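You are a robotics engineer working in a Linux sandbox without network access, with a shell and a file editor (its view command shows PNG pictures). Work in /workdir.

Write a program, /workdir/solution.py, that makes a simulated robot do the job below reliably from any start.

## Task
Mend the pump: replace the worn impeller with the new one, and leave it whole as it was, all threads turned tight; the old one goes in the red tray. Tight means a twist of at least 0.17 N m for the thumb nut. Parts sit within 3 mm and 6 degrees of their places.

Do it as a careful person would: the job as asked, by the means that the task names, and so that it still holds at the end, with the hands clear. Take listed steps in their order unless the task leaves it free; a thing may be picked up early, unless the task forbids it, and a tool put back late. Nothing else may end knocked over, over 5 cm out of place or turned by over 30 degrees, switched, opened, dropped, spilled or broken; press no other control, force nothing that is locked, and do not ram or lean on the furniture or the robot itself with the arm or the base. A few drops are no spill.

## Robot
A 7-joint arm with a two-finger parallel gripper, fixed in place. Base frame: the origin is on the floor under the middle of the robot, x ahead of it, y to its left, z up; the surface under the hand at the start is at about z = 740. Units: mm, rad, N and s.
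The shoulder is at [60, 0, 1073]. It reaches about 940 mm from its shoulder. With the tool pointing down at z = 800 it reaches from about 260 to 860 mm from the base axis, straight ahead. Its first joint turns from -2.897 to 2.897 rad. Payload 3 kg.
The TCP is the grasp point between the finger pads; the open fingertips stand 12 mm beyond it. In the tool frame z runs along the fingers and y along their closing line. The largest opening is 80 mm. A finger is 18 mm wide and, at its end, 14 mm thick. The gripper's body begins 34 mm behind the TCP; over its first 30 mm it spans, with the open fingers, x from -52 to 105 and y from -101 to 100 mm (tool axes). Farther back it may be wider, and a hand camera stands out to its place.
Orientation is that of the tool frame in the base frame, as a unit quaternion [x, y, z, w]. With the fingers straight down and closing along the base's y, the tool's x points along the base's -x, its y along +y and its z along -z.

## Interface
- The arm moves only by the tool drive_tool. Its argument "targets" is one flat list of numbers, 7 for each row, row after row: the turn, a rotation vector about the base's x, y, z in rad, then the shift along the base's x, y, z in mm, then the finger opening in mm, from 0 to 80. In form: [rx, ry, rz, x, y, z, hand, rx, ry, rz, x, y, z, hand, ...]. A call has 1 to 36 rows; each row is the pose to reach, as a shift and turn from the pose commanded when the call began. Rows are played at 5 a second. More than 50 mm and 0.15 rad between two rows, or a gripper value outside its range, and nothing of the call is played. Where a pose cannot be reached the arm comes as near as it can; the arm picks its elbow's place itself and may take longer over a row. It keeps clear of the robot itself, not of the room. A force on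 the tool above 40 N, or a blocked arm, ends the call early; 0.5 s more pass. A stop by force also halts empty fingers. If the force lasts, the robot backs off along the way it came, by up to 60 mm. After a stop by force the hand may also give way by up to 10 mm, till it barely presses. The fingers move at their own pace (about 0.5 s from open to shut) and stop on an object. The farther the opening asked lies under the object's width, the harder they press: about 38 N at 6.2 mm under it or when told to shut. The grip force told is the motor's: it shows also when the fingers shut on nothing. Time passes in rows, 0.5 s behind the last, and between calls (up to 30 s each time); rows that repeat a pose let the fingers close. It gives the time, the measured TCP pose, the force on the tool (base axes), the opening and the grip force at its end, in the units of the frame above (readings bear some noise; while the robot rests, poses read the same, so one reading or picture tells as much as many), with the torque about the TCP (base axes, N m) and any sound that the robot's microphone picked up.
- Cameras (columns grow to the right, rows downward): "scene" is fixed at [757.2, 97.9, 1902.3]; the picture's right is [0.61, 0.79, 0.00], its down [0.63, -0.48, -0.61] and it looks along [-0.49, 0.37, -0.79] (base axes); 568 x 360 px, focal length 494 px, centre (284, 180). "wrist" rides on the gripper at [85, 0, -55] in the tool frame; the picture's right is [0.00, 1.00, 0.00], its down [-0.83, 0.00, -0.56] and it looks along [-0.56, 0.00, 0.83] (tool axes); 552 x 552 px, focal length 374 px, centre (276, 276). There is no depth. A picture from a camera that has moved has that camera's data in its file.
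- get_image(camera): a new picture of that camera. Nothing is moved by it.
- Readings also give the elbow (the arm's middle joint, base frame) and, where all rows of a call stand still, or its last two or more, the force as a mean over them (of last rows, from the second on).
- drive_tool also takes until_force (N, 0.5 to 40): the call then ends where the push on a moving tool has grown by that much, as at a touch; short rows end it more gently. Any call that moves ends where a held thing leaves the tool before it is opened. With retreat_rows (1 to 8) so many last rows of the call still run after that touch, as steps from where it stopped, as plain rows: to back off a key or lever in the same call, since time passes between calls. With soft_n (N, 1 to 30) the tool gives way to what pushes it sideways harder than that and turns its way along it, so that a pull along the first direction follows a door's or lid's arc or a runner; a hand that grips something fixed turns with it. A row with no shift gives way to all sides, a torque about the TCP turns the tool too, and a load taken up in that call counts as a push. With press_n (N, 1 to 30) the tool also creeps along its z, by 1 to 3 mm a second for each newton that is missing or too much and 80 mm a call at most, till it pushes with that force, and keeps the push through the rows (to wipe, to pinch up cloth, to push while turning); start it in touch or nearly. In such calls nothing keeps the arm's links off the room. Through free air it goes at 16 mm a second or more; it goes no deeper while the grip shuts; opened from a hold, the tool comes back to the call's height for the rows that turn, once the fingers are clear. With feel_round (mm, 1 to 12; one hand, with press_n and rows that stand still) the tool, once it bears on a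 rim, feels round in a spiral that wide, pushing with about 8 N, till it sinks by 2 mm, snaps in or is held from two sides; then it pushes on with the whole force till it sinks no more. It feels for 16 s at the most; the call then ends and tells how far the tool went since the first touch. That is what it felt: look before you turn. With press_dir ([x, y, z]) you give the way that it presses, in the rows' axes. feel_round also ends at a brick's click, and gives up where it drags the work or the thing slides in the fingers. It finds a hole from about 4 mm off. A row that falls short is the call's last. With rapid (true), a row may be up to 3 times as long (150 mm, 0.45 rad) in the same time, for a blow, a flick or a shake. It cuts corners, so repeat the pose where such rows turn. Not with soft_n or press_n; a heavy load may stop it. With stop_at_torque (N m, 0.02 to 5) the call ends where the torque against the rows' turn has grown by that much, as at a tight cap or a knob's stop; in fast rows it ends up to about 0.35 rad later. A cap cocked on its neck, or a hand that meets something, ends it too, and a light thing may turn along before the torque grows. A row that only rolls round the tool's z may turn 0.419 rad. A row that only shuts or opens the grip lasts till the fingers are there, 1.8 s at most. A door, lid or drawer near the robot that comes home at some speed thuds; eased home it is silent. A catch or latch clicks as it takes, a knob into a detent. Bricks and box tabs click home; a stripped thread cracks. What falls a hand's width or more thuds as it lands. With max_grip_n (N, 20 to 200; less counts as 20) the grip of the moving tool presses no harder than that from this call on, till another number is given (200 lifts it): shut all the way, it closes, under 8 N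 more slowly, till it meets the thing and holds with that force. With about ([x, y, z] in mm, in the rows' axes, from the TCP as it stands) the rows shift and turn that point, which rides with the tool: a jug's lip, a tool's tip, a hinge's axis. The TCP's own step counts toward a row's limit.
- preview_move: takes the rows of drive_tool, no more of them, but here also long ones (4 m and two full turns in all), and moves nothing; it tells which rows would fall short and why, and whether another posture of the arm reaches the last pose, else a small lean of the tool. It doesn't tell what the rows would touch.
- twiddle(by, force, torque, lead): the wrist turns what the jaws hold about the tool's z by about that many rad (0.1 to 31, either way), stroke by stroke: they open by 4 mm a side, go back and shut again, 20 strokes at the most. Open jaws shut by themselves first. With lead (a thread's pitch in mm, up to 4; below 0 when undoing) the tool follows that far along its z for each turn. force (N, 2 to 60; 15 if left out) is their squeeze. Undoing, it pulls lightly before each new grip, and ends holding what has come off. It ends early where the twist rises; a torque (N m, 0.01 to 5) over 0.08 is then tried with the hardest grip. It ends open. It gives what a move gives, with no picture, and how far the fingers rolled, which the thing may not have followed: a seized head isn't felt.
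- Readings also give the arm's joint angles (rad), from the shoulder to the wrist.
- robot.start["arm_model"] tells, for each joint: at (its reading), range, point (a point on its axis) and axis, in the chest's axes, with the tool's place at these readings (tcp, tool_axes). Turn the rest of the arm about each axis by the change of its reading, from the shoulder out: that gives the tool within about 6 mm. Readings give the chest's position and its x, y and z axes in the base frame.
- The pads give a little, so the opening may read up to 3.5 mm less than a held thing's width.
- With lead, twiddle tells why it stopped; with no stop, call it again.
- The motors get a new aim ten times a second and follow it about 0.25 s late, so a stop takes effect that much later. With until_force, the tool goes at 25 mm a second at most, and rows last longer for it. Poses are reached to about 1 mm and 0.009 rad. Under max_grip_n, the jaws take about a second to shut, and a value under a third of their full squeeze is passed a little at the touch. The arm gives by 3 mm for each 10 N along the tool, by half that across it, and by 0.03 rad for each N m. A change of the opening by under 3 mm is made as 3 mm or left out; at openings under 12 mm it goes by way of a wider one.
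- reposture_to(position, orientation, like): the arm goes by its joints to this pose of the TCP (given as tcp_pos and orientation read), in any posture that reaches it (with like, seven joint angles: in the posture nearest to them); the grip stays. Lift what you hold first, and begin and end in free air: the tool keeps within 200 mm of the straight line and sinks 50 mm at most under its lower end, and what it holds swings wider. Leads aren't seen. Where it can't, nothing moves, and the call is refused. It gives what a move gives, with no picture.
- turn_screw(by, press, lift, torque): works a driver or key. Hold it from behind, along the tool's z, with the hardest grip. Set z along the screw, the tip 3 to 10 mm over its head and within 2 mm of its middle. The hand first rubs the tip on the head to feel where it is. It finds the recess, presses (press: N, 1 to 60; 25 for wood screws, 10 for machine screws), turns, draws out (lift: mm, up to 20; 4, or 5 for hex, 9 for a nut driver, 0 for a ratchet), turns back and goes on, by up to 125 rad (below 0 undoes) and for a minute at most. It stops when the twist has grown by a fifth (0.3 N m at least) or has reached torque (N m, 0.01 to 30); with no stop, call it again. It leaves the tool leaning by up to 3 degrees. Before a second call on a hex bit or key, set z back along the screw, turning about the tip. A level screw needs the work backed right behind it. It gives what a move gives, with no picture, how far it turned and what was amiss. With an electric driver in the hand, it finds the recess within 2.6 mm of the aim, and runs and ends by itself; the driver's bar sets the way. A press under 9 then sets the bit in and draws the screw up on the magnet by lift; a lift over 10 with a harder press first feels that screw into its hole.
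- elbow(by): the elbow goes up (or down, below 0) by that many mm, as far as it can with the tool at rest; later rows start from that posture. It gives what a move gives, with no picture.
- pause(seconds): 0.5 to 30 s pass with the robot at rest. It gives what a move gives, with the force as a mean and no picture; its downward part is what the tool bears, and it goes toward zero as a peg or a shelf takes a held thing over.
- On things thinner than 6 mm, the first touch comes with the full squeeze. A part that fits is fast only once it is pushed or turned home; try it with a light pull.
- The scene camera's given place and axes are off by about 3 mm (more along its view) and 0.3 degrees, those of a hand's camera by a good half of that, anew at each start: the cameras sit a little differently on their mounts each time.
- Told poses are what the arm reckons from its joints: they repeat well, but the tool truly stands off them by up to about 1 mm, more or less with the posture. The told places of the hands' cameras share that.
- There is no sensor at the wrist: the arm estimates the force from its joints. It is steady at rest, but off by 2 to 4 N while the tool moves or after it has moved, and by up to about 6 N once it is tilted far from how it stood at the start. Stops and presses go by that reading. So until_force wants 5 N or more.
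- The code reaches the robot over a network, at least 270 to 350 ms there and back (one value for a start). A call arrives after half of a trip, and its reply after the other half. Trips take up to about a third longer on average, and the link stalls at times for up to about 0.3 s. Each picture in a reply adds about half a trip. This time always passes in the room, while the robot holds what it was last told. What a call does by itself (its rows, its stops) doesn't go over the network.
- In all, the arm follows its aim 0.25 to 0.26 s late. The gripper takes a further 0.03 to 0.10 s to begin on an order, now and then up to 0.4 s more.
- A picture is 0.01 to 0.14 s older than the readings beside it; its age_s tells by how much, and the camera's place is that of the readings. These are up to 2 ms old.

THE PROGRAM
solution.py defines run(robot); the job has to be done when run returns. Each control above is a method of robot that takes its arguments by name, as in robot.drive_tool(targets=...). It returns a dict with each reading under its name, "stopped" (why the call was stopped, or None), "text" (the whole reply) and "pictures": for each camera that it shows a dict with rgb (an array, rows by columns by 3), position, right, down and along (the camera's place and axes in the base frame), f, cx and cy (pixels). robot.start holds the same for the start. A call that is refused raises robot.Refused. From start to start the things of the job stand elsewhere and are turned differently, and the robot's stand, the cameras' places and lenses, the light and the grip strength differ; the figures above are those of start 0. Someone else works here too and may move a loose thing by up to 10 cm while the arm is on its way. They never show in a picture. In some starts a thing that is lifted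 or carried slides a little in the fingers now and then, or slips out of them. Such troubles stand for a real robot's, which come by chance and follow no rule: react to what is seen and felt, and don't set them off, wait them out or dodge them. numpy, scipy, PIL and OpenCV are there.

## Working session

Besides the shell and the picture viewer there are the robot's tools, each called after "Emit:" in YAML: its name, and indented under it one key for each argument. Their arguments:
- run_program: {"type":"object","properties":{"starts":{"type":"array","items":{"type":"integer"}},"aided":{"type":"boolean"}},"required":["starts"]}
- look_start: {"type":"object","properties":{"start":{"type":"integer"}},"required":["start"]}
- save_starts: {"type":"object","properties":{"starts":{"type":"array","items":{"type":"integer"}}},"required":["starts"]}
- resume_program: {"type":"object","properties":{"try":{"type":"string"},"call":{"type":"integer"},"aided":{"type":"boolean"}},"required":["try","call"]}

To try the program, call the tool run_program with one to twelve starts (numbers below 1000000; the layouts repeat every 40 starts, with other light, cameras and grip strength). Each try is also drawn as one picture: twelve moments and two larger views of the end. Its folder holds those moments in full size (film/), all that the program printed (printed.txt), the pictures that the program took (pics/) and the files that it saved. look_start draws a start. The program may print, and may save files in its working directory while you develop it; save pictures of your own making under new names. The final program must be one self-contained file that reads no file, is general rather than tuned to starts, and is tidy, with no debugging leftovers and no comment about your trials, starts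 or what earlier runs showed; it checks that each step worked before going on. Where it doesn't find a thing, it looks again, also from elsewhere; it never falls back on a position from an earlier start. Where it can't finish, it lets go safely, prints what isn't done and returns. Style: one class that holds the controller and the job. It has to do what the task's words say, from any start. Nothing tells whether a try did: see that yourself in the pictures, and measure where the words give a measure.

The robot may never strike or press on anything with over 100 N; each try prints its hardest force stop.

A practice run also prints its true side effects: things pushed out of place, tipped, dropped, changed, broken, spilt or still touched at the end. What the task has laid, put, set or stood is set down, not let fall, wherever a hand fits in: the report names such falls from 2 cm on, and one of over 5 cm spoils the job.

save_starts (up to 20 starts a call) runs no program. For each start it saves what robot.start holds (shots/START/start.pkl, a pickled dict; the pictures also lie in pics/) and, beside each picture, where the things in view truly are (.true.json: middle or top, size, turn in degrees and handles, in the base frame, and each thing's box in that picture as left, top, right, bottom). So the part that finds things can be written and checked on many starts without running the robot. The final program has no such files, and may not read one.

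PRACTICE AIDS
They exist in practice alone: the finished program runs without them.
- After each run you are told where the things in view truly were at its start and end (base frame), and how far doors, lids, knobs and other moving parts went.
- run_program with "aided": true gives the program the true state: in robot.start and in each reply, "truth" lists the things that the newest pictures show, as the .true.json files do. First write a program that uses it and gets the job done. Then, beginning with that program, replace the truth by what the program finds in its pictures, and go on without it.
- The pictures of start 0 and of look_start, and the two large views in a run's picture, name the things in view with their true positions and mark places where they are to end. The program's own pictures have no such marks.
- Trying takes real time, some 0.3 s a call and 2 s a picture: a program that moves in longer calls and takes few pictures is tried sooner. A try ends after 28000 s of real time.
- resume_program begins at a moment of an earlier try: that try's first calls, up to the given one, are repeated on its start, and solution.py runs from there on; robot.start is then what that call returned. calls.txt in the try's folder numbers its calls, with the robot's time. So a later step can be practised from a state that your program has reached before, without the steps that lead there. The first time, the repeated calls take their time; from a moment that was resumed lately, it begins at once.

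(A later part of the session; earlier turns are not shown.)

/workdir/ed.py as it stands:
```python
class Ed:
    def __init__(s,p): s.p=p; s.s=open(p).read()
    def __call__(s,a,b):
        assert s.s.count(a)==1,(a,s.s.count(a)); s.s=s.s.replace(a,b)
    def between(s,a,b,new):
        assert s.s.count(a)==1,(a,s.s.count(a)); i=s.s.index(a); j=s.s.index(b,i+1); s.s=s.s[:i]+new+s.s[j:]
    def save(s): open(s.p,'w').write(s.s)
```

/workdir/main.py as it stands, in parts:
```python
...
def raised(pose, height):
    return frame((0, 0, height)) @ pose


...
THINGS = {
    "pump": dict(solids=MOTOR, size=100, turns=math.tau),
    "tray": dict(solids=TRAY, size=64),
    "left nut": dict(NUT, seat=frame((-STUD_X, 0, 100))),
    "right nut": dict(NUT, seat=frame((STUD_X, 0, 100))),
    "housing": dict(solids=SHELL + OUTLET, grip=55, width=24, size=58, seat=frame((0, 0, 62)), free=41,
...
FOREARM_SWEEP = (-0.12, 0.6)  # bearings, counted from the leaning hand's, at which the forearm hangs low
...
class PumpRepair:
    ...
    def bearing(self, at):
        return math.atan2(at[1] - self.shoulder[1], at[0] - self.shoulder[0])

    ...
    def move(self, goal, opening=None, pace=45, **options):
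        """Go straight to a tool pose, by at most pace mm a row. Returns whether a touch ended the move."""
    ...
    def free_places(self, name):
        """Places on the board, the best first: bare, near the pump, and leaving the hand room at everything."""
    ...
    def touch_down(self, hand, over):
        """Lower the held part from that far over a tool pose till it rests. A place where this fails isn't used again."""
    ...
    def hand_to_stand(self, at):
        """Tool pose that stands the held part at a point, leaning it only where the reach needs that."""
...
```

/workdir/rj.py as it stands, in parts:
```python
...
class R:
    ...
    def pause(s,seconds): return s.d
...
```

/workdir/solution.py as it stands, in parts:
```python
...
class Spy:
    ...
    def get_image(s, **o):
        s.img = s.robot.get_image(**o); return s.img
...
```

```bash
cd /workdir && python - <<'EOF'
from ed import Ed
r=Ed('main.py')
r('''        stopped = self.reading["stopped"] or ("a pose was out of reach" if "out of reach" in self.reading["text"] else "")
''','''        fell_short = "out of reach" in self.reading["text"]
        stopped = self.reading["stopped"] or ("a pose was out of reach" if fell_short else "")
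''')
r('''        margins += [np.linalg.norm(points - at, axis=1) - size - THINGS[other]["size"] - 12 for other, at in taken.items()]
''','''        margins += [np.linalg.norm(points - at, axis=1) - size - THINGS[other]["size"] - 12
                    for other, at in taken.items()]
''')
r('''        places = [at for at in self.free_places(name) if not FOREARM_SWEEP[0] < pump - self.bearing(at) < FOREARM_SWEEP[1]]
''','''        places = [at for at in self.free_places(name)
                  if not FOREARM_SWEEP[0] < pump - self.bearing(at) < FOREARM_SWEEP[1]]
''')
r('''        """Lower the held part from that far over a tool pose till it rests. A place where this fails isn't used again."""
''','''        """Lower the held part from that far over a tool pose till it rests. A place that fails isn't used again."""
''')
r('''            if not self.move(raised(hand, -8), pace=2, until_force=5) or self.tool[2, 3] > hand[2, 3] + 8:
''','''            if not self.move(raised(hand, -8), pace=1, until_force=5) or self.tool[2, 3] > hand[2, 3] + 8:
''')
r('''self.touch_down(self.hand_to_stand(at), 14)''','''self.touch_down(self.hand_to_stand(at), 10)''')
r.save()
EOF
awk 'length > 120 {print FILENAME": "FNR": "length}' main.py
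grep -n -B3 -A6 "40 N\|force on the tool\|above" runs/044_start236/log.txt | head -60; cat runs/044_start236/printed.txt; cat runs/044_start238/printed.txt
```

```text
9-  18.7    match pump 0.73 [506.47 597.33 744.78] tilt 0 err [ 1.47 -0.67 -4.22] -0.4 0
10-  24.1 LOOK 5 [506.9, 597.6, 928.7] w 80.2
11-  24.1    match pump 0.75 [503.97 595.35 744.93] tilt 0 err [-1.03 -2.65 -4.07] -0.5 0
12:  30.8    drive {'until_force': 5} [503.9, 598.0, 879.4] aim [504.36 597.77 867.71] F [0.1, -0.8, 0.7] Tz 0.17 w 12.2 0.1 q7 0.309 stopped in row 5: the force on the tool changed by 
13-  33.5    felt 4.69 board seen 744.71
14-  33.5    mount [ 1.91  1.67 -4.37] [-1.06  0.28  3.2 ] board 749.4 wood [ 0.15 -0.22]
15-  33.5 STEP survey
16-  37.3 LOOK 6 [540.9, 350.9, 1079.0] w 79.8
17-  37.3    search new impeller [0.68] [548.07 443.28 749.16] tilt 0 err [-0.93  0.28  0.16] -90.5 0
18-  42.2 LOOK 7 [415.6, 477.1, 1079.6] w 79.8
--
46- 149.8    match pump 0.75 [504.23 597.52 749.93] tilt 0 err [ 0.23 -0.48  0.93] -0.4 0
47- 163.3 LOOK 13 [629.6, 479.6, 784.5] w 23.9
48- 163.3    grasp left nut 0.75 [-0.46  0.19 12.99] tilt 0.01 err [-0.72  0.07  0.52] 136.0 0
49: 167.8    drive {'until_force': 5} [631.4, 481.0, 762.8] aim [630.65 480.15 754.38] F [0.4, 0.3, 0.5] Tz 0.03 w 23.9 39.2 q7 -0.967 stopped in row 10: the force on the tool changed b 
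50- 171.8 LOOK 14 [631.3, 480.7, 802.7] w 36.9
51- 171.8    match left nut 0.68 [630.96 480.77 749.81] tilt 0 err [-0.04 -0.23  0.81] 136.0 0
52- 171.8 STEP remove_nut right nut
53- 178.1 LOOK 15 [530.7, 558.1, 901.5] w 36.9
54- 178.1    match pump 0.71 [504.19 598.23 749.88] tilt 0 err [0.19 0.23 0.88] -0.5 0
55- 178.1    match right nut 0.76 [530.8  558.13 849.7 ] tilt 0 err [-0.2   0.13  0.7 ] -0.5 0
--
78- 274.5    match pump 0.7 [503.93 598.17 749.97] tilt 0 err [-0.07  0.17  0.97] -0.5 0
79- 283.9 LOOK 19 [368.5, 580.0, 784.9] w 23.9
80- 283.9    grasp right nut 0.71 [-0.33 -0.01 13.51] tilt 0.003 err [-0.18  0.14  0.39] 147.6 0
81: 288.1    drive {'until_force': 5} [369.4, 579.1, 763.3] aim [369.08 579.62 754.91] F [-1.1, -0.3, -0.1] Tz 0.1 w 23.9 39.3 q7 0.459 stopped in row 9: the force on the tool passed its 
82- 288.1 RECOVER right nut
83- 297.6 LOOK 20 [576.2, 364.1, 784.9] w 23.9
84- 297.6    grasp right nut 0.75 [-0.07  0.11 13.27] tilt 0.007 err [0.22 0.21 0.63] 147.9 0
85: 302.1    drive {'until_force': 5} [577.0, 363.8, 763.3] aim [576.27 363.58 754.67] F [-0.1, -0.5, 0.9] Tz 0.05 w 23.9 38.4 q7 -0.07 stopped in row 9: the force on the tool changed by 
86- 306.3 LOOK 21 [576.3, 363.5, 803.1] w 36.9
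87- 306.3    match right nut 0.72 [576.6  363.66 749.98] tilt 0 err [-0.4  -0.34  0.98] 147.3 0
88- 306.3 STEP lay_aside housing
89- 312.0 LOOK 22 [504.3, 597.6, 907.4] w 39.9
90- 312.0    match pump 0.7 [504.02 597.99 749.99] tilt 0 err [ 0.02 -0.01  0.99] -0.6 0
91- 312.0    match housing 0.61 [503.63 597.63 812.64] tilt 0 err [-0.32 -0.08  1.64] -0.3 0
--
96- 322.4    grasp housing 0.52 [-0.8  -0.22 54.46] tilt 0.005 err [-0.89  0.5   1.84] -0.4 0
97- 331.4 LOOK 24 [306.7, 686.8, 825.8] w 23.2
98- 331.4    grasp housing 0.61 [-1.36  0.53 54.49] tilt 0.001 err [-0.14  0.54  1.3 ] -0.0 0
99: 336.1    drive {'until_force': 5} [306.4, 687.2, 805.1] aim [306.51 686.65 795.9 ] F [0.0, 0.3, 1.4] Tz -0.08 w 23.2 39.3 q7 0.044 stopped in row 10: the force on the tool changed b 
100- 340.2 LOOK 25 [305.6, 686.8, 845.2] w 36.5
101- 340.2    match housing 0.66 [306.42 688.06 750.42] tilt 0 err [-0.29 -0.36  1.42] 0.1 0
102- 340.2 STEP discard_worn
103- 348.0 LOOK 26 [504.1, 597.9, 885.0] w 30.4
104- 348.0    match pump 0.74 [504.26 598.05 750.  ] tilt 0 err [0.26 0.05 1.  ] -0.6 0
105- 348.0    match worn impeller 0.67 [504.37 598.46 818.34] tilt 0 err [-0.63  0.46  1.34] -0.6 0
--
112- 364.3    grasp worn impeller 0.55 [-0.68 -0.05 28.15] tilt 0.009 err [0.58 0.41 0.68] -1.1 1
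113- 367.9 LOOK 29 [707.5, 367.9, 803.8] w 12.9
114- 367.9    grasp worn impeller 0.53 [-0.43  0.21 28.37] tilt 0.006 err [0.82 0.59 1.47] -0.6 2
115: 372.7    drive {'until_force': 5} [708.6, 368.9, 781.2] aim [708.24 368.22 773.72] F [0.4, -0.9, -0.3] Tz 0.1 w 12.9 39.0 q7 0.021 stopped in row 10: the force on the tool changed b 
116- 376.9 LOOK 30 [708.6, 368.1, 820.8] w 25.8
117- 376.9    match worn impeller 0.66 [709.42 369.45 752.95] tilt 0 err [ 0.42  0.45 -0.05] -0.0 0
118- 376.9 STEP put_on new impeller
119- 382.3 LOOK 31 [547.8, 443.7, 896.7] w 30.0
120- 382.3    match new impeller 0.78 [548.23 443.13 749.18] tilt 0 err [-0.77  0.13  0.18] -90.1 0
121- 385.9 LOOK 32 [548.4, 443.2, 807.9] w 30.0
--
162- 484.5 LOOK 44 [476.6, 638.8, 883.5] w 23.9
288 s: stopped in row 9: the force on the tool passed its limit at 40 N (the readings are from after the stop); the commanded pose is now the measured one
The pump is mended.
276 s: stopped in row 9: the force on the tool passed its limit at 40 N (the readings are from after the stop); the commanded pose is now the measured one
The pump is mended.
```

```bash
cd /workdir && cp main.py solution.py && cp main.py main_045.py && python -c "import solution; print('ok')" && grep -n "open(\|pickle\|truth" solution.py
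```

```text
ok
```

Emit:
run_program:
  starts: [1000,1001,1002,1003,1004,1005,1006,1007,1008,1009,1010,1011]

```text
start 1000: the program ran to its end; ended at 744 s after 343 calls; force stops 0; side effects: none; picture: runs/045_start1000/film.png
truly, at the start (base frame, mm): pump motor middle [71.0, 683.0, 806.0], turned 26.0 degrees; pump seal middle [71.0, 683.0, 808.0], turned 26.0 degrees; new impeller middle [268.0, 648.0, 761.0], turned -20.0 degrees; pump housing middle [76.0, 672.0, 839.0], turned 26.0 degrees; thumb nut middle [28.0, 662.0, 856.0], turned 26.0 degrees; thumb nut middle [114.0, 704.0, 856.0], turned 26.0 degrees; red tray top [431.0, 646.0, 753.0], turned -90.0 degrees
truly, at the end (base frame, mm): pump motor middle [73.0, 683.0, 806.0], turned 25.0 degrees; pump seal middle [73.0, 683.0, 808.0], turned 25.0 degrees; pump housing middle [78.0, 673.0, 839.0], turned 25.0 degrees; thumb nut middle [29.0, 663.0, 856.0], turned -149.0 degrees; thumb nut middle [116.0, 704.0, 856.0], turned 31.0 degrees; worn impeller middle [432.0, 648.0, 765.0], turned 20.0 degrees; red tray top [431.0, 646.0, 753.0], turned -90.0 degrees; drain pump board middle [162.0, 708.0, 744.0], turned 0.0 degrees
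The pump is mended.

start 1001: the program ran to its end; ended at 859 s after 369 calls; force stops 0; side effects: none; picture: runs/045_start1001/film.png
truly, at the start (base frame, mm): pump motor middle [47.0, 615.0, 806.0], turned -20.0 degrees; pump seal middle [47.0, 615.0, 808.0], turned -20.0 degrees; new impeller middle [314.0, 609.0, 761.0], turned 55.0 degrees; pump housing middle [43.0, 604.0, 839.0], turned -20.0 degrees; thumb nut middle [2.0, 632.0, 856.0], turned -20.0 degrees; thumb nut middle [92.0, 599.0, 856.0], turned -20.0 degrees; red tray top [412.0, 626.0, 753.0], turned -91.0 degrees
truly, at the end (base frame, mm): pump motor middle [50.0, 613.0, 806.0], turned -21.0 degrees; pump seal middle [50.0, 613.0, 808.0], turned -21.0 degrees; pump housing middle [45.0, 602.0, 839.0], turned -21.0 degrees; thumb nut middle [5.0, 630.0, 856.0], turned 44.0 degrees; thumb nut middle [95.0, 596.0, 856.0], turned 46.0 degrees; worn impeller middle [414.0, 630.0, 765.0], turned 20.0 degrees; red tray top [412.0, 626.0, 753.0], turned -91.0 degrees; drain pump board middle [143.0, 691.0, 744.0], turned -1.0 degrees
The pump is mended.

start 1002: the program ran to its end; ended at 775 s after 352 calls; force stops 0; side effects: none; picture: runs/045_start1002/film.png
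truly, at the start (base frame, mm): pump motor middle [526.0, 516.0, 806.0], turned -52.0 degrees; pump seal middle [526.0, 516.0, 808.0], turned -52.0 degrees; new impeller middle [465.0, 378.0, 761.0], turned 64.0 degrees; pump housing middle [516.0, 509.0, 839.0], turned -52.0 degrees; thumb nut middle [496.0, 554.0, 856.0], turned -52.0 degrees; thumb nut middle [555.0, 478.0, 856.0], turned -52.0 degrees; red tray top [626.0, 343.0, 753.0], turned -99.0 degrees; drain pump board middle [555.0, 490.0, 744.0], turned -45.0 degrees
truly, at the end (base frame, mm): pump motor middle [525.0, 517.0, 806.0], turned -53.0 degrees; pump seal middle [525.0, 517.0, 808.0], turned -53.0 degrees; pump housing middle [516.0, 510.0, 839.0], turned -53.0 degrees; thumb nut middle [496.0, 555.0, 856.0], turned 157.0 degrees; thumb nut middle [554.0, 478.0, 856.0], turned 161.0 degrees; worn impeller middle [628.0, 345.0, 765.0], turned 14.0 degrees; red tray top [626.0, 343.0, 753.0], turned -99.0 degrees; drain pump board middle [555.0, 491.0, 744.0], turned -45.0 degrees; tray middle [626.0, 343.0, 760.0], turned -9.0 degrees
The pump is mended.

start 1003: the program ran to its end; ended at 820 s after 373 calls; force stops 0; side effects: none; picture: runs/045_start1003/film.png
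truly, at the start (base frame, mm): pump motor middle [40.0, 791.0, 806.0], turned 13.0 degrees; new impeller middle [34.0, 660.0, 761.0], turned 123.0 degrees; pump housing middle [42.0, 779.0, 839.0], turned 13.0 degrees; thumb nut middle [-7.0, 781.0, 856.0], turned 13.0 degrees; thumb nut middle [86.0, 801.0, 856.0], turned 13.0 degrees; red tray top [325.0, 724.0, 753.0], turned -91.0 degrees; tray middle [325.0, 724.0, 760.0], turned -1.0 degrees; drain pump board middle [56.0, 787.0, 744.0], turned -1.0 degrees
truly, at the end (base frame, mm): pump motor middle [41.0, 784.0, 806.0], turned 13.0 degrees; pump seal middle [41.0, 784.0, 808.0], turned 13.0 degrees; pump housing middle [43.0, 772.0, 839.0], turned 12.0 degrees; thumb nut middle [-6.0, 773.0, 856.0], turned 15.0 degrees; thumb nut middle [87.0, 794.0, 856.0], turned 94.0 degrees; worn impeller middle [326.0, 724.0, 765.0], turned 33.0 degrees; red tray top [325.0, 724.0, 753.0], turned -91.0 degrees; drain pump board middle [56.0, 787.0, 744.0], turned -1.0 degrees; tray middle [325.0, 724.0, 760.0], turned -1.0 degrees
The pump is mended.

start 1004: the program ran to its end; ended at 804 s after 355 calls; force stops 0; side effects: none; picture: runs/045_start1004/film.png
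truly, at the start (base frame, mm): pump motor middle [57.0, 740.0, 806.0], turned 5.0 degrees; new impeller middle [167.0, 612.0, 761.0], turned 36.0 degrees; pump housing middle [58.0, 728.0, 839.0], turned 5.0 degrees; thumb nut middle [9.0, 735.0, 856.0], turned 5.0 degrees; thumb nut middle [105.0, 744.0, 856.0], turned 5.0 degrees; red tray top [270.0, 668.0, 753.0], turned -173.0 degrees; tray middle [270.0, 668.0, 760.0], turned -83.0 degrees
truly, at the end (base frame, mm): pump motor middle [57.0, 741.0, 806.0], turned 5.0 degrees; pump seal middle [57.0, 741.0, 808.0], turned 5.0 degrees; pump housing middle [58.0, 728.0, 839.0], turned 5.0 degrees; thumb nut middle [9.0, 737.0, 856.0], turned -71.0 degrees; thumb nut middle [105.0, 745.0, 856.0], turned -2.0 degrees; worn impeller middle [272.0, 670.0, 765.0], turned -9.0 degrees; red tray top [270.0, 668.0, 753.0], turned -173.0 degrees; drain pump board middle [38.0, 753.0, 744.0], turned -1.0 degrees; tray middle [270.0, 668.0, 760.0], turned -83.0 degrees
The pump is mended.

start 1005: the program ran to its end; ended at 824 s after 367 calls; force stops 0; side effects: none; picture: runs/045_start1005/film.png
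truly, at the start (base frame, mm): pump motor middle [613.0, 101.0, 806.0], turned -110.0 degrees; pump seal middle [613.0, 101.0, 808.0], turned -110.0 degrees; new impeller middle [571.0, -60.0, 761.0], turned 159.0 degrees; pump housing middle [601.0, 106.0, 839.0], turned -110.0 degrees; thumb nut middle [629.0, 147.0, 856.0], turned -110.0 degrees; thumb nut middle [596.0, 56.0, 856.0], turned -110.0 degrees; red tray top [553.0, -169.0, 753.0], turned 179.0 degrees; tray middle [553.0, -169.0, 760.0], turned -91.0 degrees; drain pump board middle [697.0, 19.0, 744.0], turned -92.0 degrees
truly, at the end (base frame, mm): pump motor middle [610.0, 99.0, 806.0], turned -111.0 degrees; pump seal middle [610.0, 99.0, 808.0], turned -111.0 degrees; pump housing middle [599.0, 103.0, 839.0], turned -111.0 degrees; thumb nut middle [627.0, 144.0, 856.0], turned -9.0 degrees; thumb nut middle [592.0, 54.0, 856.0], turned -84.0 degrees; worn impeller middle [555.0, -169.0, 765.0], turned -62.0 degrees; red tray top [553.0, -169.0, 753.0], turned 179.0 degrees; drain pump board middle [697.0, 19.0, 744.0], turned -92.0 degrees; tray middle [553.0, -169.0, 760.0], turned -91.0 degrees
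The pump is mended.

start 1006: the program ran to its end; ended at 809 s after 358 calls; force stops 0; side effects: none; picture: runs/045_start1006/film.png
truly, at the start (base frame, mm): pump motor middle [504.0, -466.0, 806.0], turned -167.0 degrees; pump seal middle [504.0, -466.0, 808.0], turned -167.0 degrees; new impeller middle [231.0, -587.0, 761.0], turned 180.0 degrees; pump housing middle [501.0, -454.0, 839.0], turned -167.0 degrees; thumb nut middle [551.0, -456.0, 856.0], turned -167.0 degrees; thumb nut middle [457.0, -477.0, 856.0], turned -167.0 degrees; red tray top [255.0, -713.0, 753.0], turned 98.0 degrees
truly, at the end (base frame, mm): pump motor middle [503.0, -465.0, 806.0], turned -167.0 degrees; pump seal middle [503.0, -465.0, 808.0], turned -167.0 degrees; pump housing middle [500.0, -454.0, 839.0], turned -167.0 degrees; thumb nut middle [549.0, -455.0, 856.0], turned 151.0 degrees; thumb nut middle [456.0, -476.0, 856.0], turned -96.0 degrees; worn impeller middle [256.0, -715.0, 765.0], turned -104.0 degrees; red tray top [255.0, -713.0, 753.0], turned 98.0 degrees; drain pump board middle [459.0, -559.0, 744.0], turned -135.0 degrees
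The pump is mended.

start 1007: the program ran to its end; ended at 793 s after 348 calls; force stops 0; side effects: none; picture: runs/045_start1007/film.png
truly, at the start (base frame, mm): pump motor middle [535.0, 579.0, 806.0], turned -65.0 degrees; pump seal middle [535.0, 579.0, 808.0], turned -65.0 degrees; new impeller middle [478.0, 461.0, 761.0], turned -72.0 degrees; pump housing middle [524.0, 574.0, 839.0], turned -65.0 degrees; thumb nut middle [515.0, 622.0, 856.0], turned -65.0 degrees; thumb nut middle [556.0, 535.0, 856.0], turned -65.0 degrees; red tray top [742.0, 326.0, 753.0], turned 82.0 degrees
truly, at the end (base frame, mm): pump motor middle [533.0, 579.0, 806.0], turned -67.0 degrees; pump seal middle [533.0, 579.0, 808.0], turned -67.0 degrees; pump housing middle [522.0, 574.0, 839.0], turned -67.0 degrees; thumb nut middle [514.0, 623.0, 856.0], turned 17.0 degrees; thumb nut middle [552.0, 535.0, 856.0], turned -154.0 degrees; worn impeller middle [743.0, 328.0, 765.0], turned 8.0 degrees; red tray top [742.0, 326.0, 753.0], turned 82.0 degrees; drain pump board middle [584.0, 535.0, 744.0], turned -43.0 degrees
The pump is mended.

start 1008: the program ran to its end; ended at 822 s after 361 calls; force stops 0; side effects: none; picture: runs/045_start1008/film.png
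truly, at the start (base frame, mm): pump motor middle [73.0, 626.0, 806.0], turned -6.0 degrees; pump seal middle [73.0, 626.0, 808.0], turned -6.0 degrees; new impeller middle [203.0, 563.0, 761.0], turned -175.0 degrees; pump housing middle [72.0, 614.0, 839.0], turned -6.0 degrees; thumb nut middle [25.0, 631.0, 856.0], turned -6.0 degrees; thumb nut middle [121.0, 621.0, 856.0], turned -6.0 degrees; red tray top [371.0, 540.0, 753.0], turned 133.0 degrees
truly, at the end (base frame, mm): pump motor middle [74.0, 626.0, 806.0], turned -6.0 degrees; pump seal middle [74.0, 626.0, 808.0], turned -6.0 degrees; pump housing middle [73.0, 614.0, 839.0], turned -6.0 degrees; thumb nut middle [26.0, 631.0, 856.0], turned -13.0 degrees; thumb nut middle [122.0, 621.0, 856.0], turned -76.0 degrees; worn impeller middle [371.0, 542.0, 765.0], turned 63.0 degrees; red tray top [371.0, 540.0, 753.0], turned 133.0 degrees; drain pump board middle [182.0, 693.0, 744.0], turned -4.0 degrees; tray middle [371.0, 540.0, 760.0], turned -137.0 degrees
The pump is mended.

start 1009: the program ran to its end; ended at 810 s after 356 calls; force stops 0; side effects: none; picture: runs/045_start1009/film.png
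truly, at the start (base frame, mm): pump motor middle [525.0, -445.0, 806.0], turned -136.0 degrees; pump seal middle [525.0, -445.0, 808.0], turned -136.0 degrees; new impeller middle [400.0, -486.0, 761.0], turned 18.0 degrees; pump housing middle [516.0, -436.0, 839.0], turned -136.0 degrees; thumb nut middle [559.0, -411.0, 856.0], turned -136.0 degrees; thumb nut middle [490.0, -478.0, 856.0], turned -136.0 degrees; red tray top [226.0, -707.0, 753.0], turned 135.0 degrees; tray middle [226.0, -707.0, 760.0], turned -135.0 degrees
truly, at the end (base frame, mm): pump motor middle [522.0, -444.0, 806.0], turned -137.0 degrees; pump seal middle [522.0, -444.0, 808.0], turned -137.0 degrees; pump housing middle [514.0, -435.0, 839.0], turned -137.0 degrees; thumb nut middle [558.0, -412.0, 856.0], turned -69.0 degrees; thumb nut middle [487.0, -477.0, 856.0], turned 90.0 degrees; worn impeller middle [227.0, -710.0, 765.0], turned -118.0 degrees; red tray top [226.0, -707.0, 753.0], turned 135.0 degrees; drain pump board middle [459.0, -559.0, 744.0], turned -135.0 degrees
The pump is mended.

start 1010: the program ran to its end; ended at 1005 s after 465 calls; force stops 0; side effects: none; picture: runs/045_start1010/film.png
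truly, at the start (base frame, mm): pump motor middle [207.0, 699.0, 806.0], turned -5.0 degrees; pump seal middle [207.0, 699.0, 808.0], turned -5.0 degrees; new impeller middle [321.0, 760.0, 761.0], turned 2.0 degrees; pump housing middle [206.0, 687.0, 839.0], turned -5.0 degrees; thumb nut middle [159.0, 703.0, 856.0], turned -5.0 degrees; thumb nut middle [254.0, 695.0, 856.0], turned -5.0 degrees; red tray top [432.0, 754.0, 753.0], turned -88.0 degrees; drain pump board middle [159.0, 803.0, 744.0], turned 2.0 degrees
truly, at the end (base frame, mm): pump motor middle [207.0, 698.0, 806.0], turned -3.0 degrees; pump seal middle [207.0, 698.0, 808.0], turned -3.0 degrees; pump housing middle [207.0, 687.0, 839.0], turned -3.0 degrees; thumb nut middle [159.0, 701.0, 856.0], turned 171.0 degrees; thumb nut middle [255.0, 696.0, 856.0], turned 10.0 degrees; worn impeller middle [428.0, 746.0, 765.0], turned 43.0 degrees; red tray top [432.0, 754.0, 753.0], turned -88.0 degrees; drain pump board middle [160.0, 803.0, 744.0], turned 2.0 degrees
148 s: the left nut doesn't come off
191 s: the left nut doesn't come off
235 s: the left nut doesn't come off
279 s: the left nut doesn't come off
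323 s: the left nut doesn't come off
The pump is mended.

start 1011: the program ran to its end; ended at 840 s after 358 calls; force stops 0; side effects: none; picture: runs/045_start1011/film.png
truly, at the start (base frame, mm): pump motor middle [132.0, 668.0, 806.0], turned -8.0 degrees; pump seal middle [132.0, 668.0, 808.0], turned -8.0 degrees; new impeller middle [272.0, 579.0, 761.0], turned 131.0 degrees; pump housing middle [130.0, 656.0, 839.0], turned -8.0 degrees; thumb nut middle [85.0, 675.0, 856.0], turned -8.0 degrees; thumb nut middle [180.0, 661.0, 856.0], turned -8.0 degrees; red tray top [367.0, 657.0, 753.0], turned -90.0 degrees
truly, at the end (base frame, mm): pump motor middle [129.0, 664.0, 806.0], turned -10.0 degrees; pump seal middle [129.0, 664.0, 808.0], turned -10.0 degrees; pump housing middle [128.0, 652.0, 839.0], turned -10.0 degrees; thumb nut middle [82.0, 673.0, 856.0], turned -118.0 degrees; thumb nut middle [177.0, 656.0, 856.0], turned 128.0 degrees; worn impeller middle [369.0, 659.0, 765.0], turned 19.0 degrees; red tray top [367.0, 657.0, 753.0], turned -90.0 degrees; drain pump board middle [97.0, 715.0, 744.0], turned 0.0 degrees; tray middle [367.0, 657.0, 760.0], turned 0.0 degrees
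The pump is mended.
```

```bash
cd /workdir && ls runs/045_start1010 runs/045_start1010/pics | head -120 && sed -n 1,140p runs/045_start1010/calls.txt | cut -c1-200
```

```text
runs/045_start1010:
calls.txt
film
film.png
pics
printed.txt
solution.py

runs/045_start1010/pics:
000_scene.json
000_scene.png
000_wrist.json
000_wrist.png
003_wrist.json
003_wrist.png
007_wrist.json
007_wrist.png
011_wrist.json
011_wrist.png
015_wrist.json
015_wrist.png
019_wrist.json
019_wrist.png
029_wrist.json
029_wrist.png
033_wrist.json
033_wrist.png
036_wrist.json
036_wrist.png
040_wrist.json
040_wrist.png
044_wrist.json
044_wrist.png
068_wrist.json
068_wrist.png
082_wrist.json
082_wrist.png
086_wrist.json
086_wrist.png
094_wrist.json
094_wrist.png
107_wrist.json
107_wrist.png
111_wrist.json
111_wrist.png
120_wrist.json
120_wrist.png
133_wrist.json
133_wrist.png
136_wrist.json
136_wrist.png
144_wrist.json
144_wrist.png
157_wrist.json
157_wrist.png
160_wrist.json
160_wrist.png
167_wrist.json
167_wrist.png
180_wrist.json
180_wrist.png
184_wrist.json
184_wrist.png
191_wrist.json
191_wrist.png
198_wrist.json
198_wrist.png
205_wrist.json
205_wrist.png
211_wrist.json
211_wrist.png
215_wrist.json
215_wrist.png
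219_wrist.json
219_wrist.png
237_wrist.json
237_wrist.png
244_wrist.json
244_wrist.png
250_wrist.json
250_wrist.png
257_wrist.json
257_wrist.png
261_wrist.json
261_wrist.png
268_wrist.json
268_wrist.png
274_wrist.json
274_wrist.png
280_wrist.json
280_wrist.png
285_wrist.json
285_wrist.png
292_wrist.json
292_wrist.png
297_wrist.json
297_wrist.png
300_wrist.json
300_wrist.png
306_wrist.json
306_wrist.png
310_wrist.json
310_wrist.png
313_wrist.json
313_wrist.png
320_wrist.json
320_wrist.png
326_wrist.json
326_wrist.png
332_wrist.json
332_wrist.png
337_wrist.json
337_wrist.png
340_wrist.json
340_wrist.png
346_wrist.json
346_wrist.png
351_wrist.json
351_wrist.png
357_wrist.json
1 2.9 s reposture_to
2 4.2 s pause
3 4.5 s get_image
4 6.8 s drive_tool
5 8.1 s pause
6 8.4 s get_image
7 11.9 s drive_tool
8 13.2 s pause
9 13.6 s get_image
10 17.1 s drive_tool
11 18.4 s pause
12 18.8 s get_image
13 22.3 s drive_tool
14 23.6 s pause
15 24.0 s get_image
16 27.9 s drive_tool
17 29.0 s drive_tool
18 31.2 s drive_tool
19 32.2 s drive_tool
20 33.8 s drive_tool
21 36.8 s drive_tool
22 38.1 s pause
23 38.5 s get_image
24 41.6 s drive_tool
25 43.0 s pause
26 43.3 s get_image
27 45.1 s drive_tool
28 46.5 s pause
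29 46.8 s get_image
30 50.0 s drive_tool
31 51.3 s pause
32 51.6 s get_image
33 55.4 s drive_tool
34 56.8 s pause
35 57.1 s get_image
36 60.4 s drive_tool
37 67.6 s drive_tool
38 75.0 s drive_tool
39 82.5 s drive_tool
40 89.7 s drive_tool
41 96.7 s drive_tool
42 104.1 s drive_tool
43 111.8 s drive_tool
44 119.0 s drive_tool
45 126.4 s drive_tool
46 133.8 s drive_tool
47 135.4 s drive_tool
48 136.8 s pause
49 137.1 s get_image
50 138.6 s drive_tool
51 140.7 s drive_tool
52 142.1 s drive_tool
53 143.6 s drive_tool
54 144.7 s drive_tool
55 146.1 s drive_tool
56 147.5 s drive_tool
57 148.8 s pause
58 150.1 s drive_tool
59 153.5 s drive_tool
60 154.8 s pause
61 155.2 s get_image
62 158.9 s drive_tool
63 160.3 s pause
64 160.6 s get_image
65 163.1 s drive_tool
66 170.2 s drive_tool
67 177.7 s drive_tool
68 179.2 s drive_tool
69 180.6 s pause
70 180.9 s get_image
71 182.3 s drive_tool
72 184.1 s drive_tool
73 185.5 s drive_tool
74 187.0 s drive_tool
75 188.0 s drive_tool
76 189.9 s drive_tool
77 191.1 s drive_tool
78 192.4 s pause
79 193.7 s drive_tool
80 197.1 s drive_tool
81 198.5 s pause
82 198.8 s get_image
83 202.6 s drive_tool
84 204.0 s pause
85 204.3 s get_image
86 206.8 s drive_tool
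87 213.9 s drive_tool
88 221.3 s drive_tool
89 222.4 s drive_tool
90 223.9 s drive_tool
91 225.2 s pause
92 225.6 s get_image
93 227.0 s drive_tool
94 228.9 s drive_tool
95 230.3 s drive_tool
96 231.7 s drive_tool
97 232.8 s drive_tool
98 234.2 s drive_tool
99 235.4 s drive_tool
100 236.7 s pause
101 237.9 s drive_tool
102 241.4 s drive_tool
103 242.7 s pause
104 243.1 s get_image
105 247.0 s drive_tool
106 248.3 s pause
107 248.6 s get_image
108 251.2 s drive_tool
109 258.4 s drive_tool
110 265.7 s drive_tool
111 267.2 s drive_tool
112 268.6 s pause
113 268.9 s get_image
114 270.3 s drive_tool
115 272.1 s drive_tool
116 273.5 s drive_tool
117 275.1 s drive_tool
118 276.2 s drive_tool
119 277.6 s drive_tool
120 278.9 s drive_tool
121 280.2 s pause
122 281.5 s drive_tool
123 285.1 s drive_tool
124 286.4 s pause
125 286.7 s get_image
126 290.7 s drive_tool
127 292.0 s pause
128 292.3 s get_image
129 294.9 s drive_tool
130 301.9 s drive_tool
131 309.3 s drive_tool
132 310.9 s drive_tool
133 312.2 s pause
134 312.6 s get_image
135 314.1 s drive_tool
136 315.9 s drive_tool
137 317.3 s drive_tool
138 318.9 s drive_tool
139 319.9 s drive_tool
140 321.4 s drive_tool
```

View /workdir/runs/045_start1010/film.png

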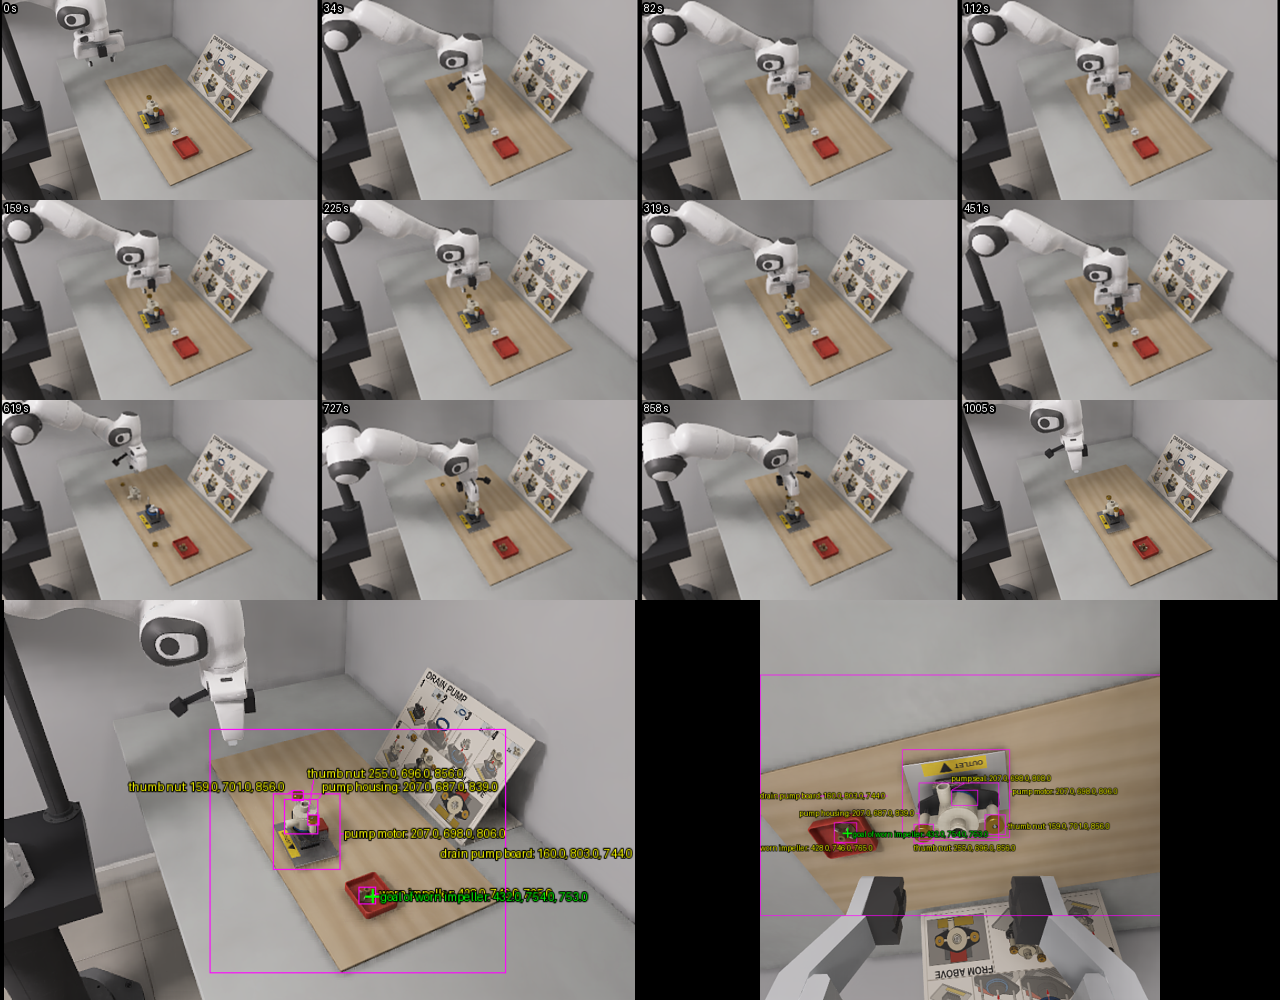

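```bash
cd /workdir && cat mk.sh exphead.py; sed -n 1,30p exp8.py; sed -n 141,165p runs/045_start1010/calls.txt; cat util.py | head -30
grep -h "'until_force': 7" runs/044_*/log.txt runs/038_*/log.txt | awk '{print}' | cut -c1-170 | head -50
```

```text
#!/bin/bash
cat main.py devtail.py exphead.py $1 > solution.py; echo "RUN,N='$2',$3" >> solution.py

def resume(robot, run, n):
    np.set_printoptions(precision=2, suppress=True, linewidth=200)
    d, st = pickle.load(open(f'/workdir/runs/{run}/v{n:03d}.pkl','rb'))
    spy = Spy(robot); spy.start = pickle.load(open(f'/workdir/shots/{int(run.split("start")[1])%40}/start.pkl','rb'))
    j = spy.job = Dev(spy)
    for k,v in st.items(): setattr(j,k,v)
    j.settle(); return j
def knock(j,name,rng,height=12):
    def grips(name):
        pose=j.place_of(name); at=moved(pose,np.array([0,0,THINGS[name]['grip']]))
        o=[(hand_frame(at,j.bearing(at)+t,p),abs(t-1.2)-10*p) for t in np.arange(-0.9,3,0.2) for p in (0,0.2,0.3,0.42)]
        return [(raised(t,max(0,j.board+1.5-lowest(t,HAND_CORNERS))),c) for t,c in o]
    j.upright_grips=grips; j.take(name); del j.upright_grips
    points=cloud(THINGS[name]['solids']); options=[]
    for rank,at in enumerate([a for a in j.free_places(name) if not -0.12<j.bearing(j.loose["pump"][:2,3])-j.bearing(a)<0.6][:600:15]):
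        tool=hand_frame((0,0,0),j.bearing(at)+rng.uniform(1.4,2.2),-1.08 if 'imp' in name else -0.95); part=tool@j.grasp
        tool=frame((*(at-moved(part,points.mean(0))[:2]),j.board+height-lowest(part,points)))@tool
        options.append((raised(tool,max(0,j.board+3-lowest(tool,HAND_CORNERS))),0.1*rank))
    hand=j.best_hand(options,70,name); j.travel(raised(hand,25)); j.move(hand,pace=5,until_force=6)
    j.let_go(75); j.doubtful.add(name); j.straighten()
def run(robot):
    j = resume(robot, RUN, N); rng=np.random.default_rng(N+int(RUN[9:])); j.pump_home=j.loose['pump']; j.opening=j.reading['width']
    for name,step in (('worn impeller',(j.discard_worn,)),('new impeller',(j.put_on,'new impeller')),('housing',(j.put_on,'housing')),('left nut',(j.start_nut,'left nut'))):
        j.log('KNOCK',name)
        try: knock(j,name,rng,1 if 'nut' in name else 5 if 'imp' in name else rng.choice([5,40]))
        except RuntimeError as e: print('knock',name,e); j.recover()
        if not j.attempt(*step): print('FAILED',name); break
    j.attempt(j.withdraw)
141 322.6 s drive_tool
142 324.0 s pause
143 325.2 s drive_tool
144 328.8 s drive_tool
145 330.2 s pause
146 330.5 s get_image
147 334.4 s drive_tool
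148 335.8 s pause
149 336.1 s get_image
150 338.9 s drive_tool
151 345.9 s drive_tool
152 353.3 s drive_tool
153 354.4 s drive_tool
154 355.7 s pause
155 356.1 s get_image
156 357.4 s drive_tool
157 359.3 s drive_tool
158 360.7 s drive_tool
159 362.2 s drive_tool
160 363.4 s drive_tool
161 364.7 s pause
162 365.0 s get_image
163 366.4 s drive_tool
164 371.6 s drive_tool
165 373.4 s drive_tool
import pickle,numpy as np,cv2,json
def ray(c,u,v):
    d=np.array(c['along'])+np.array(c['right'])*(u-c['cx'])/c['f']+np.array(c['down'])*(v-c['cy'])/c['f']; return d
def hit(c,u,v,z):
    d=ray(c,u,v); p=np.array(c['position']); return p+d*(z-p[2])/d[2]
def proj(c,P):
    d=np.array(P,float)-np.array(c['position']); z=d@np.array(c['along'])
    return np.stack([c['cx']+c['f']*(d@np.array(c['right']))/z, c['cy']+c['f']*(d@np.array(c['down']))/z],-1)
def start(s): return pickle.load(open(f'/workdir/shots/{s}/start.pkl','rb'))
def things(s,cam='scene'): return json.load(open(f'/workdir/shots/{s}/pics/000_{cam}.true.json'))['things']
def load(p): return pickle.load(open(p,'rb'))
def sheet(ims,path,cols,labels=None):
    h=max(i.shape[0] for i in ims); w=max(i.shape[1] for i in ims); out=[]
    for k,i in enumerate(ims):
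        o=np.zeros((h,w,3),np.uint8); o[:i.shape[0],:i.shape[1]]=i[:,:,::-1] if i.ndim==3 else i[:,:,None]
        if labels: cv2.putText(o,str(labels[k]),(4,16),0,0.55,(0,255,255),1,cv2.LINE_AA)
        out.append(o)
    while len(out)%cols: out.append(out[0]*0)
    cv2.imwrite(path,np.vstack([np.hstack(out[i:i+cols]) for i in range(0,len(out),cols)]))
 141.4    drive {'until_force': 7} [650.0, 58.3, 874.9] aim [649.85  58.48 874.76] F [-0.2, 1.0, -0.4] Tz 0.04 w 23.8 34.8 q7 1.656  
 259.1    drive {'until_force': 7} [620.9, -32.6, 875.2] aim [621.33 -32.54 875.01] F [0.4, 0.7, -1.2] Tz -0.08 w 23.8 35.1 q7 1.515  
 290.2    drive {'until_force': 7} [634.7, 13.4, 873.0] aim [634.68  13.21 872.85] F [-0.3, 0.8, 0.0] Tz 0.04 w 23.1 35.3 q7 0.288  
 323.6    drive {'until_force': 7} [635.1, 13.0, 850.5] aim [635.    13.17 850.78] F [0.0, 1.5, -0.8] Tz -0.04 w 12.9 35.0 q7 1.023  
 135.7    drive {'until_force': 7} [189.5, 579.3, 875.7] aim [189.51 579.37 876.07] F [-0.1, 0.7, -0.1] Tz -0.08 w 24.0 38.6 q7 1.475  
 251.8    drive {'until_force': 7} [285.2, 576.2, 876.7] aim [285.27 576.11 876.59] F [-0.2, 1.4, -0.3] Tz -0.16 w 23.5 39.4 q7 1.309  
 285.1    drive {'until_force': 7} [237.8, 578.8, 874.5] aim [237.89 578.53 874.19] F [0.0, -0.3, -0.4] Tz -0.05 w 23.3 38.9 q7 -0.187  
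 317.9    drive {'until_force': 7} [237.1, 577.8, 852.3] aim [237.64 578.71 852.05] F [1.0, -0.1, -0.8] Tz -0.13 w 13.0 39.6 q7 0.548  
 146.5    drive {'until_force': 7} [48.2, 593.7, 874.4] aim [ 48.19 593.96 874.7 ] F [-0.6, -0.3, 0.9] Tz 0.03 w 23.8 45.1 q7 1.098  
 293.9    drive {'until_force': 7} [130.5, 642.4, 874.8] aim [130.75 643.   874.84] F [-0.5, 0.5, 0.6] Tz -0.08 w 23.8 44.2 q7 0.888  
 330.8    drive {'until_force': 7} [89.7, 617.5, 871.9] aim [ 89.75 617.62 872.54] F [-2.3, 0.7, -0.3] Tz -0.19 w 23.0 45.1 q7 -0.614  
 364.4    drive {'until_force': 7} [89.1, 617.2, 850.1] aim [ 89.64 617.56 850.31] F [-0.1, 1.1, 0.0] Tz -0.04 w 13.0 45.2 q7 0.143  
 143.2    drive {'until_force': 7} [448.0, 552.5, 874.0] aim [447.72 552.52 874.11] F [-2.6, -1.2, 0.1] Tz -0.08 w 23.7 44.3 q7 1.278  
 262.8    drive {'until_force': 7} [540.6, 525.8, 873.8] aim [540.48 526.19 874.37] F [0.4, -0.7, -0.8] Tz 0.03 w 24.1 44.1 q7 1.127  
 297.2    drive {'until_force': 7} [494.0, 539.0, 871.9] aim [493.89 539.19 872.47] F [-1.2, -0.3, -2.5] Tz -0.07 w 23.3 44.2 q7 -0.374  
 329.7    drive {'until_force': 7} [494.3, 539.4, 850.8] aim [493.67 539.65 850.79] F [-1.7, -1.9, -1.4] Tz -0.13 w 12.9 44.4 q7 0.34  
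 139.6    drive {'until_force': 7} [185.9, 698.8, 874.7] aim [185.84 698.68 874.7 ] F [-0.3, 1.4, -1.7] Tz -0.1 w 24.1 34.6 q7 1.499  
 252.6    drive {'until_force': 7} [251.9, 627.5, 875.2] aim [251.84 628.03 875.  ] F [0.3, -0.3, -1.3] Tz -0.09 w 24.1 34.1 q7 1.669  
 283.0    drive {'until_force': 7} [219.3, 664.4, 872.4] aim [219.81 664.05 872.64] F [0.2, 0.5, -2.0] Tz -0.3 w 23.4 34.2 q7 0.588  
 316.9    drive {'until_force': 7} [220.0, 663.2, 850.3] aim [219.58 663.67 850.82] F [-0.2, 0.3, -0.8] Tz 0.01 w 13.2 33.9 q7 1.319  
 139.6    drive {'until_force': 7} [483.4, -449.0, 874.2] aim [ 484.03 -448.81  874.58] F [1.2, 1.1, -1.1] Tz 0.0 w 23.6 38.6 q7 0.878  
 253.4    drive {'until_force': 7} [474.0, -544.3, 874.7] aim [ 474.9  -544.    875.14] F [-0.1, -1.5, -1.2] Tz -0.17 w 23.5 39.0 q7 0.749  
 288.2    drive {'until_force': 7} [478.8, -496.0, 872.2] aim [ 478.93 -496.14  872.42] F [0.1, -1.1, -1.7] Tz -0.08 w 23.3 39.6 q7 -0.763  
 322.3    drive {'until_force': 7} [479.7, -496.5, 851.1] aim [ 479.65 -496.19  850.79] F [-1.5, -1.4, 0.1] Tz -0.21 w 12.9 38.6 q7 -0.026  
 159.8    drive {'until_force': 7} [-16.9, 700.3, 874.0] aim [-17.02 700.03 874.26] F [1.2, -2.7, -4.1] Tz -0.13 w 23.9 43.6 q7 1.161  
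 279.6    drive {'until_force': 7} [60.2, 756.0, 873.5] aim [ 60.59 755.8  874.16] F [0.5, -2.7, -3.9] Tz -0.15 w 23.7 44.8 q7 1.051  
 311.5    drive {'until_force': 7} [21.5, 727.6, 871.7] aim [ 21.8  727.45 872.36] F [0.8, -2.5, -2.8] Tz -0.14 w 23.2 43.9 q7 -0.497  
 343.9    drive {'until_force': 7} [21.0, 727.5, 850.0] aim [ 21.71 727.41 850.23] F [0.0, -3.0, -3.2] Tz -0.16 w 12.9 43.9 q7 0.234  
 134.1    drive {'until_force': 7} [22.5, 609.2, 874.5] aim [ 22.28 609.66 874.16] F [-0.1, 0.3, -1.3] Tz 0.07 w 23.6 38.8 q7 1.443  
 249.0    drive {'until_force': 7} [115.7, 630.0, 874.0] aim [116.07 629.86 874.33] F [0.4, -0.3, -0.4] Tz -0.08 w 23.6 39.3 q7 1.278  
 279.7    drive {'until_force': 7} [69.8, 619.3, 872.2] aim [ 69.24 619.18 872.14] F [0.0, 0.3, -0.9] Tz -0.04 w 23.2 39.7 q7 -0.225  
 311.4    drive {'until_force': 7} [69.0, 620.1, 850.1] aim [ 69.29 619.59 849.97] F [0.0, 0.4, -0.7] Tz -0.09 w 13.0 38.3 q7 0.52  
 147.2    drive {'until_force': 7} [478.4, 638.2, 874.8] aim [477.95 637.87 874.98] F [0.1, -0.2, -1.8] Tz -0.12 w 23.9 39.4 q7 1.719  
 271.8    drive {'until_force': 7} [530.8, 557.8, 874.6] aim [530.92 557.79 875.36] F [-0.3, 0.4, -0.1] Tz 0.04 w 23.9 39.1 q7 1.58  
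 318.8    drive {'until_force': 7} [503.6, 597.2, 872.8] aim [503.59 597.53 873.64] F [-0.1, 0.4, -1.2] Tz 0.15 w 23.2 39.3 q7 0.328  
 354.9    drive {'until_force': 7} [504.1, 598.1, 850.7] aim [504.34 598.46 851.34] F [-0.3, -0.2, -0.4] Tz 0.03 w 12.9 38.7 q7 1.087  
 133.7    drive {'until_force': 7} [743.5, 76.9, 875.5] aim [743.37  76.91 875.49] F [-1.2, 1.5, -0.1] Tz 0.02 w 23.5 44.9 q7 1.36  
 242.4    drive {'until_force': 7} [745.1, -18.6, 875.7] aim [745.39 -18.82 875.86] F [-2.5, 0.6, -1.5] Tz -0.02 w 23.4 45.0 q7 1.328  
 272.3    drive {'until_force': 7} [743.4, 29.0, 873.4] aim [743.45  28.8  873.55] F [-0.5, 0.6, -1.7] Tz -0.07 w 23.1 45.0 q7 -0.023  
 304.4    drive {'until_force': 7} [743.7, 29.2, 851.3] aim [743.72  29.3  851.54] F [-0.9, -0.2, -1.8] Tz -0.08 w 12.9 45.1 q7 0.716  
 142.1    drive {'until_force': 7} [20.0, 651.1, 874.8] aim [ 20.34 651.24 874.74] F [-1.1, 0.1, -0.1] Tz -0.01 w 23.5 45.3 q7 0.976  
 261.9    drive {'until_force': 7} [91.6, 714.6, 874.6] aim [ 92.02 714.58 874.88] F [0.8, 0.0, -0.8] Tz 0.04 w 23.5 44.9 q7 0.859  
 307.3    drive {'until_force': 7} [56.1, 682.9, 872.1] aim [ 56.27 682.85 872.3 ] F [0.0, -1.1, -2.0] Tz 0.01 w 23.2 45.4 q7 -0.681  
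 341.4    drive {'until_force': 7} [56.5, 683.2, 850.1] aim [ 55.94 683.18 850.43] F [-0.2, -0.6, -1.3] Tz 0.04 w 13.0 45.0 q7 0.066  
 145.4    drive {'until_force': 7} [168.7, 711.9, 874.3] aim [168.79 712.17 874.5 ] F [-1.4, -0.6, -1.3] Tz -0.27 w 23.5 43.9 q7 0.934  
 262.6    drive {'until_force': 7} [248.9, 764.4, 874.1] aim [249.21 765.34 874.75] F [-1.5, -2.7, 0.9] Tz -0.18 w 23.8 43.8 q7 0.866  
 293.1    drive {'until_force': 7} [210.1, 738.2, 872.8] aim [210.03 738.37 872.64] F [-0.8, -1.6, 0.0] Tz -0.3 w 23.0 43.6 q7 -0.705  
 324.1    drive {'until_force': 7} [209.5, 739.0, 850.5] aim [209.59 738.65 850.82] F [-1.8, -1.8, 1.2] Tz -0.19 w 13.0 43.7 q7 0.054  
 137.9    drive {'until_force': 7} [-5.7, 598.1, 874.8] aim [ -5.78 598.46 875.32] F [-0.7, 0.7, -1.4] Tz 0.12 w 23.9 33.0 q7 1.314  
 250.3    drive {'until_force': 7} [82.8, 634.3, 875.3] aim [ 82.55 635.04 875.4 ] F [-0.9, 2.6, -1.6] Tz -0.07 w 24.0 33.3 q7 1.161  
```

```bash
cd /workdir && cat > exp9.py <<'EOF'
def run(robot):
    def show(tag, r): print(tag, r['tcp_pos'], 'F', r['ft_force'], 'T', r['torque'], 'w', r['width'], r['finger_force'], r['joint angles'], (r['stopped'] or '')[:110])
    show('start', robot.start)
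    r = robot.drive_tool(targets=[v for k in (2, 4, 6) for v in (0, 0, 0, 0, 0, k, 0)], until_force=7); show('lift', r)
    show('rest', robot.pause(seconds=0.5))
    for i in range(8):
        r = robot.drive_tool(targets=[0, 0, 0, 0, 0, 1.0, 0] * 3); show('step', r)
        if r['ft_force'][2] < -12: break
    robot.get_image(camera='wrist')
EOF
cp exp9.py solution.py
```

```text
(no output)
```

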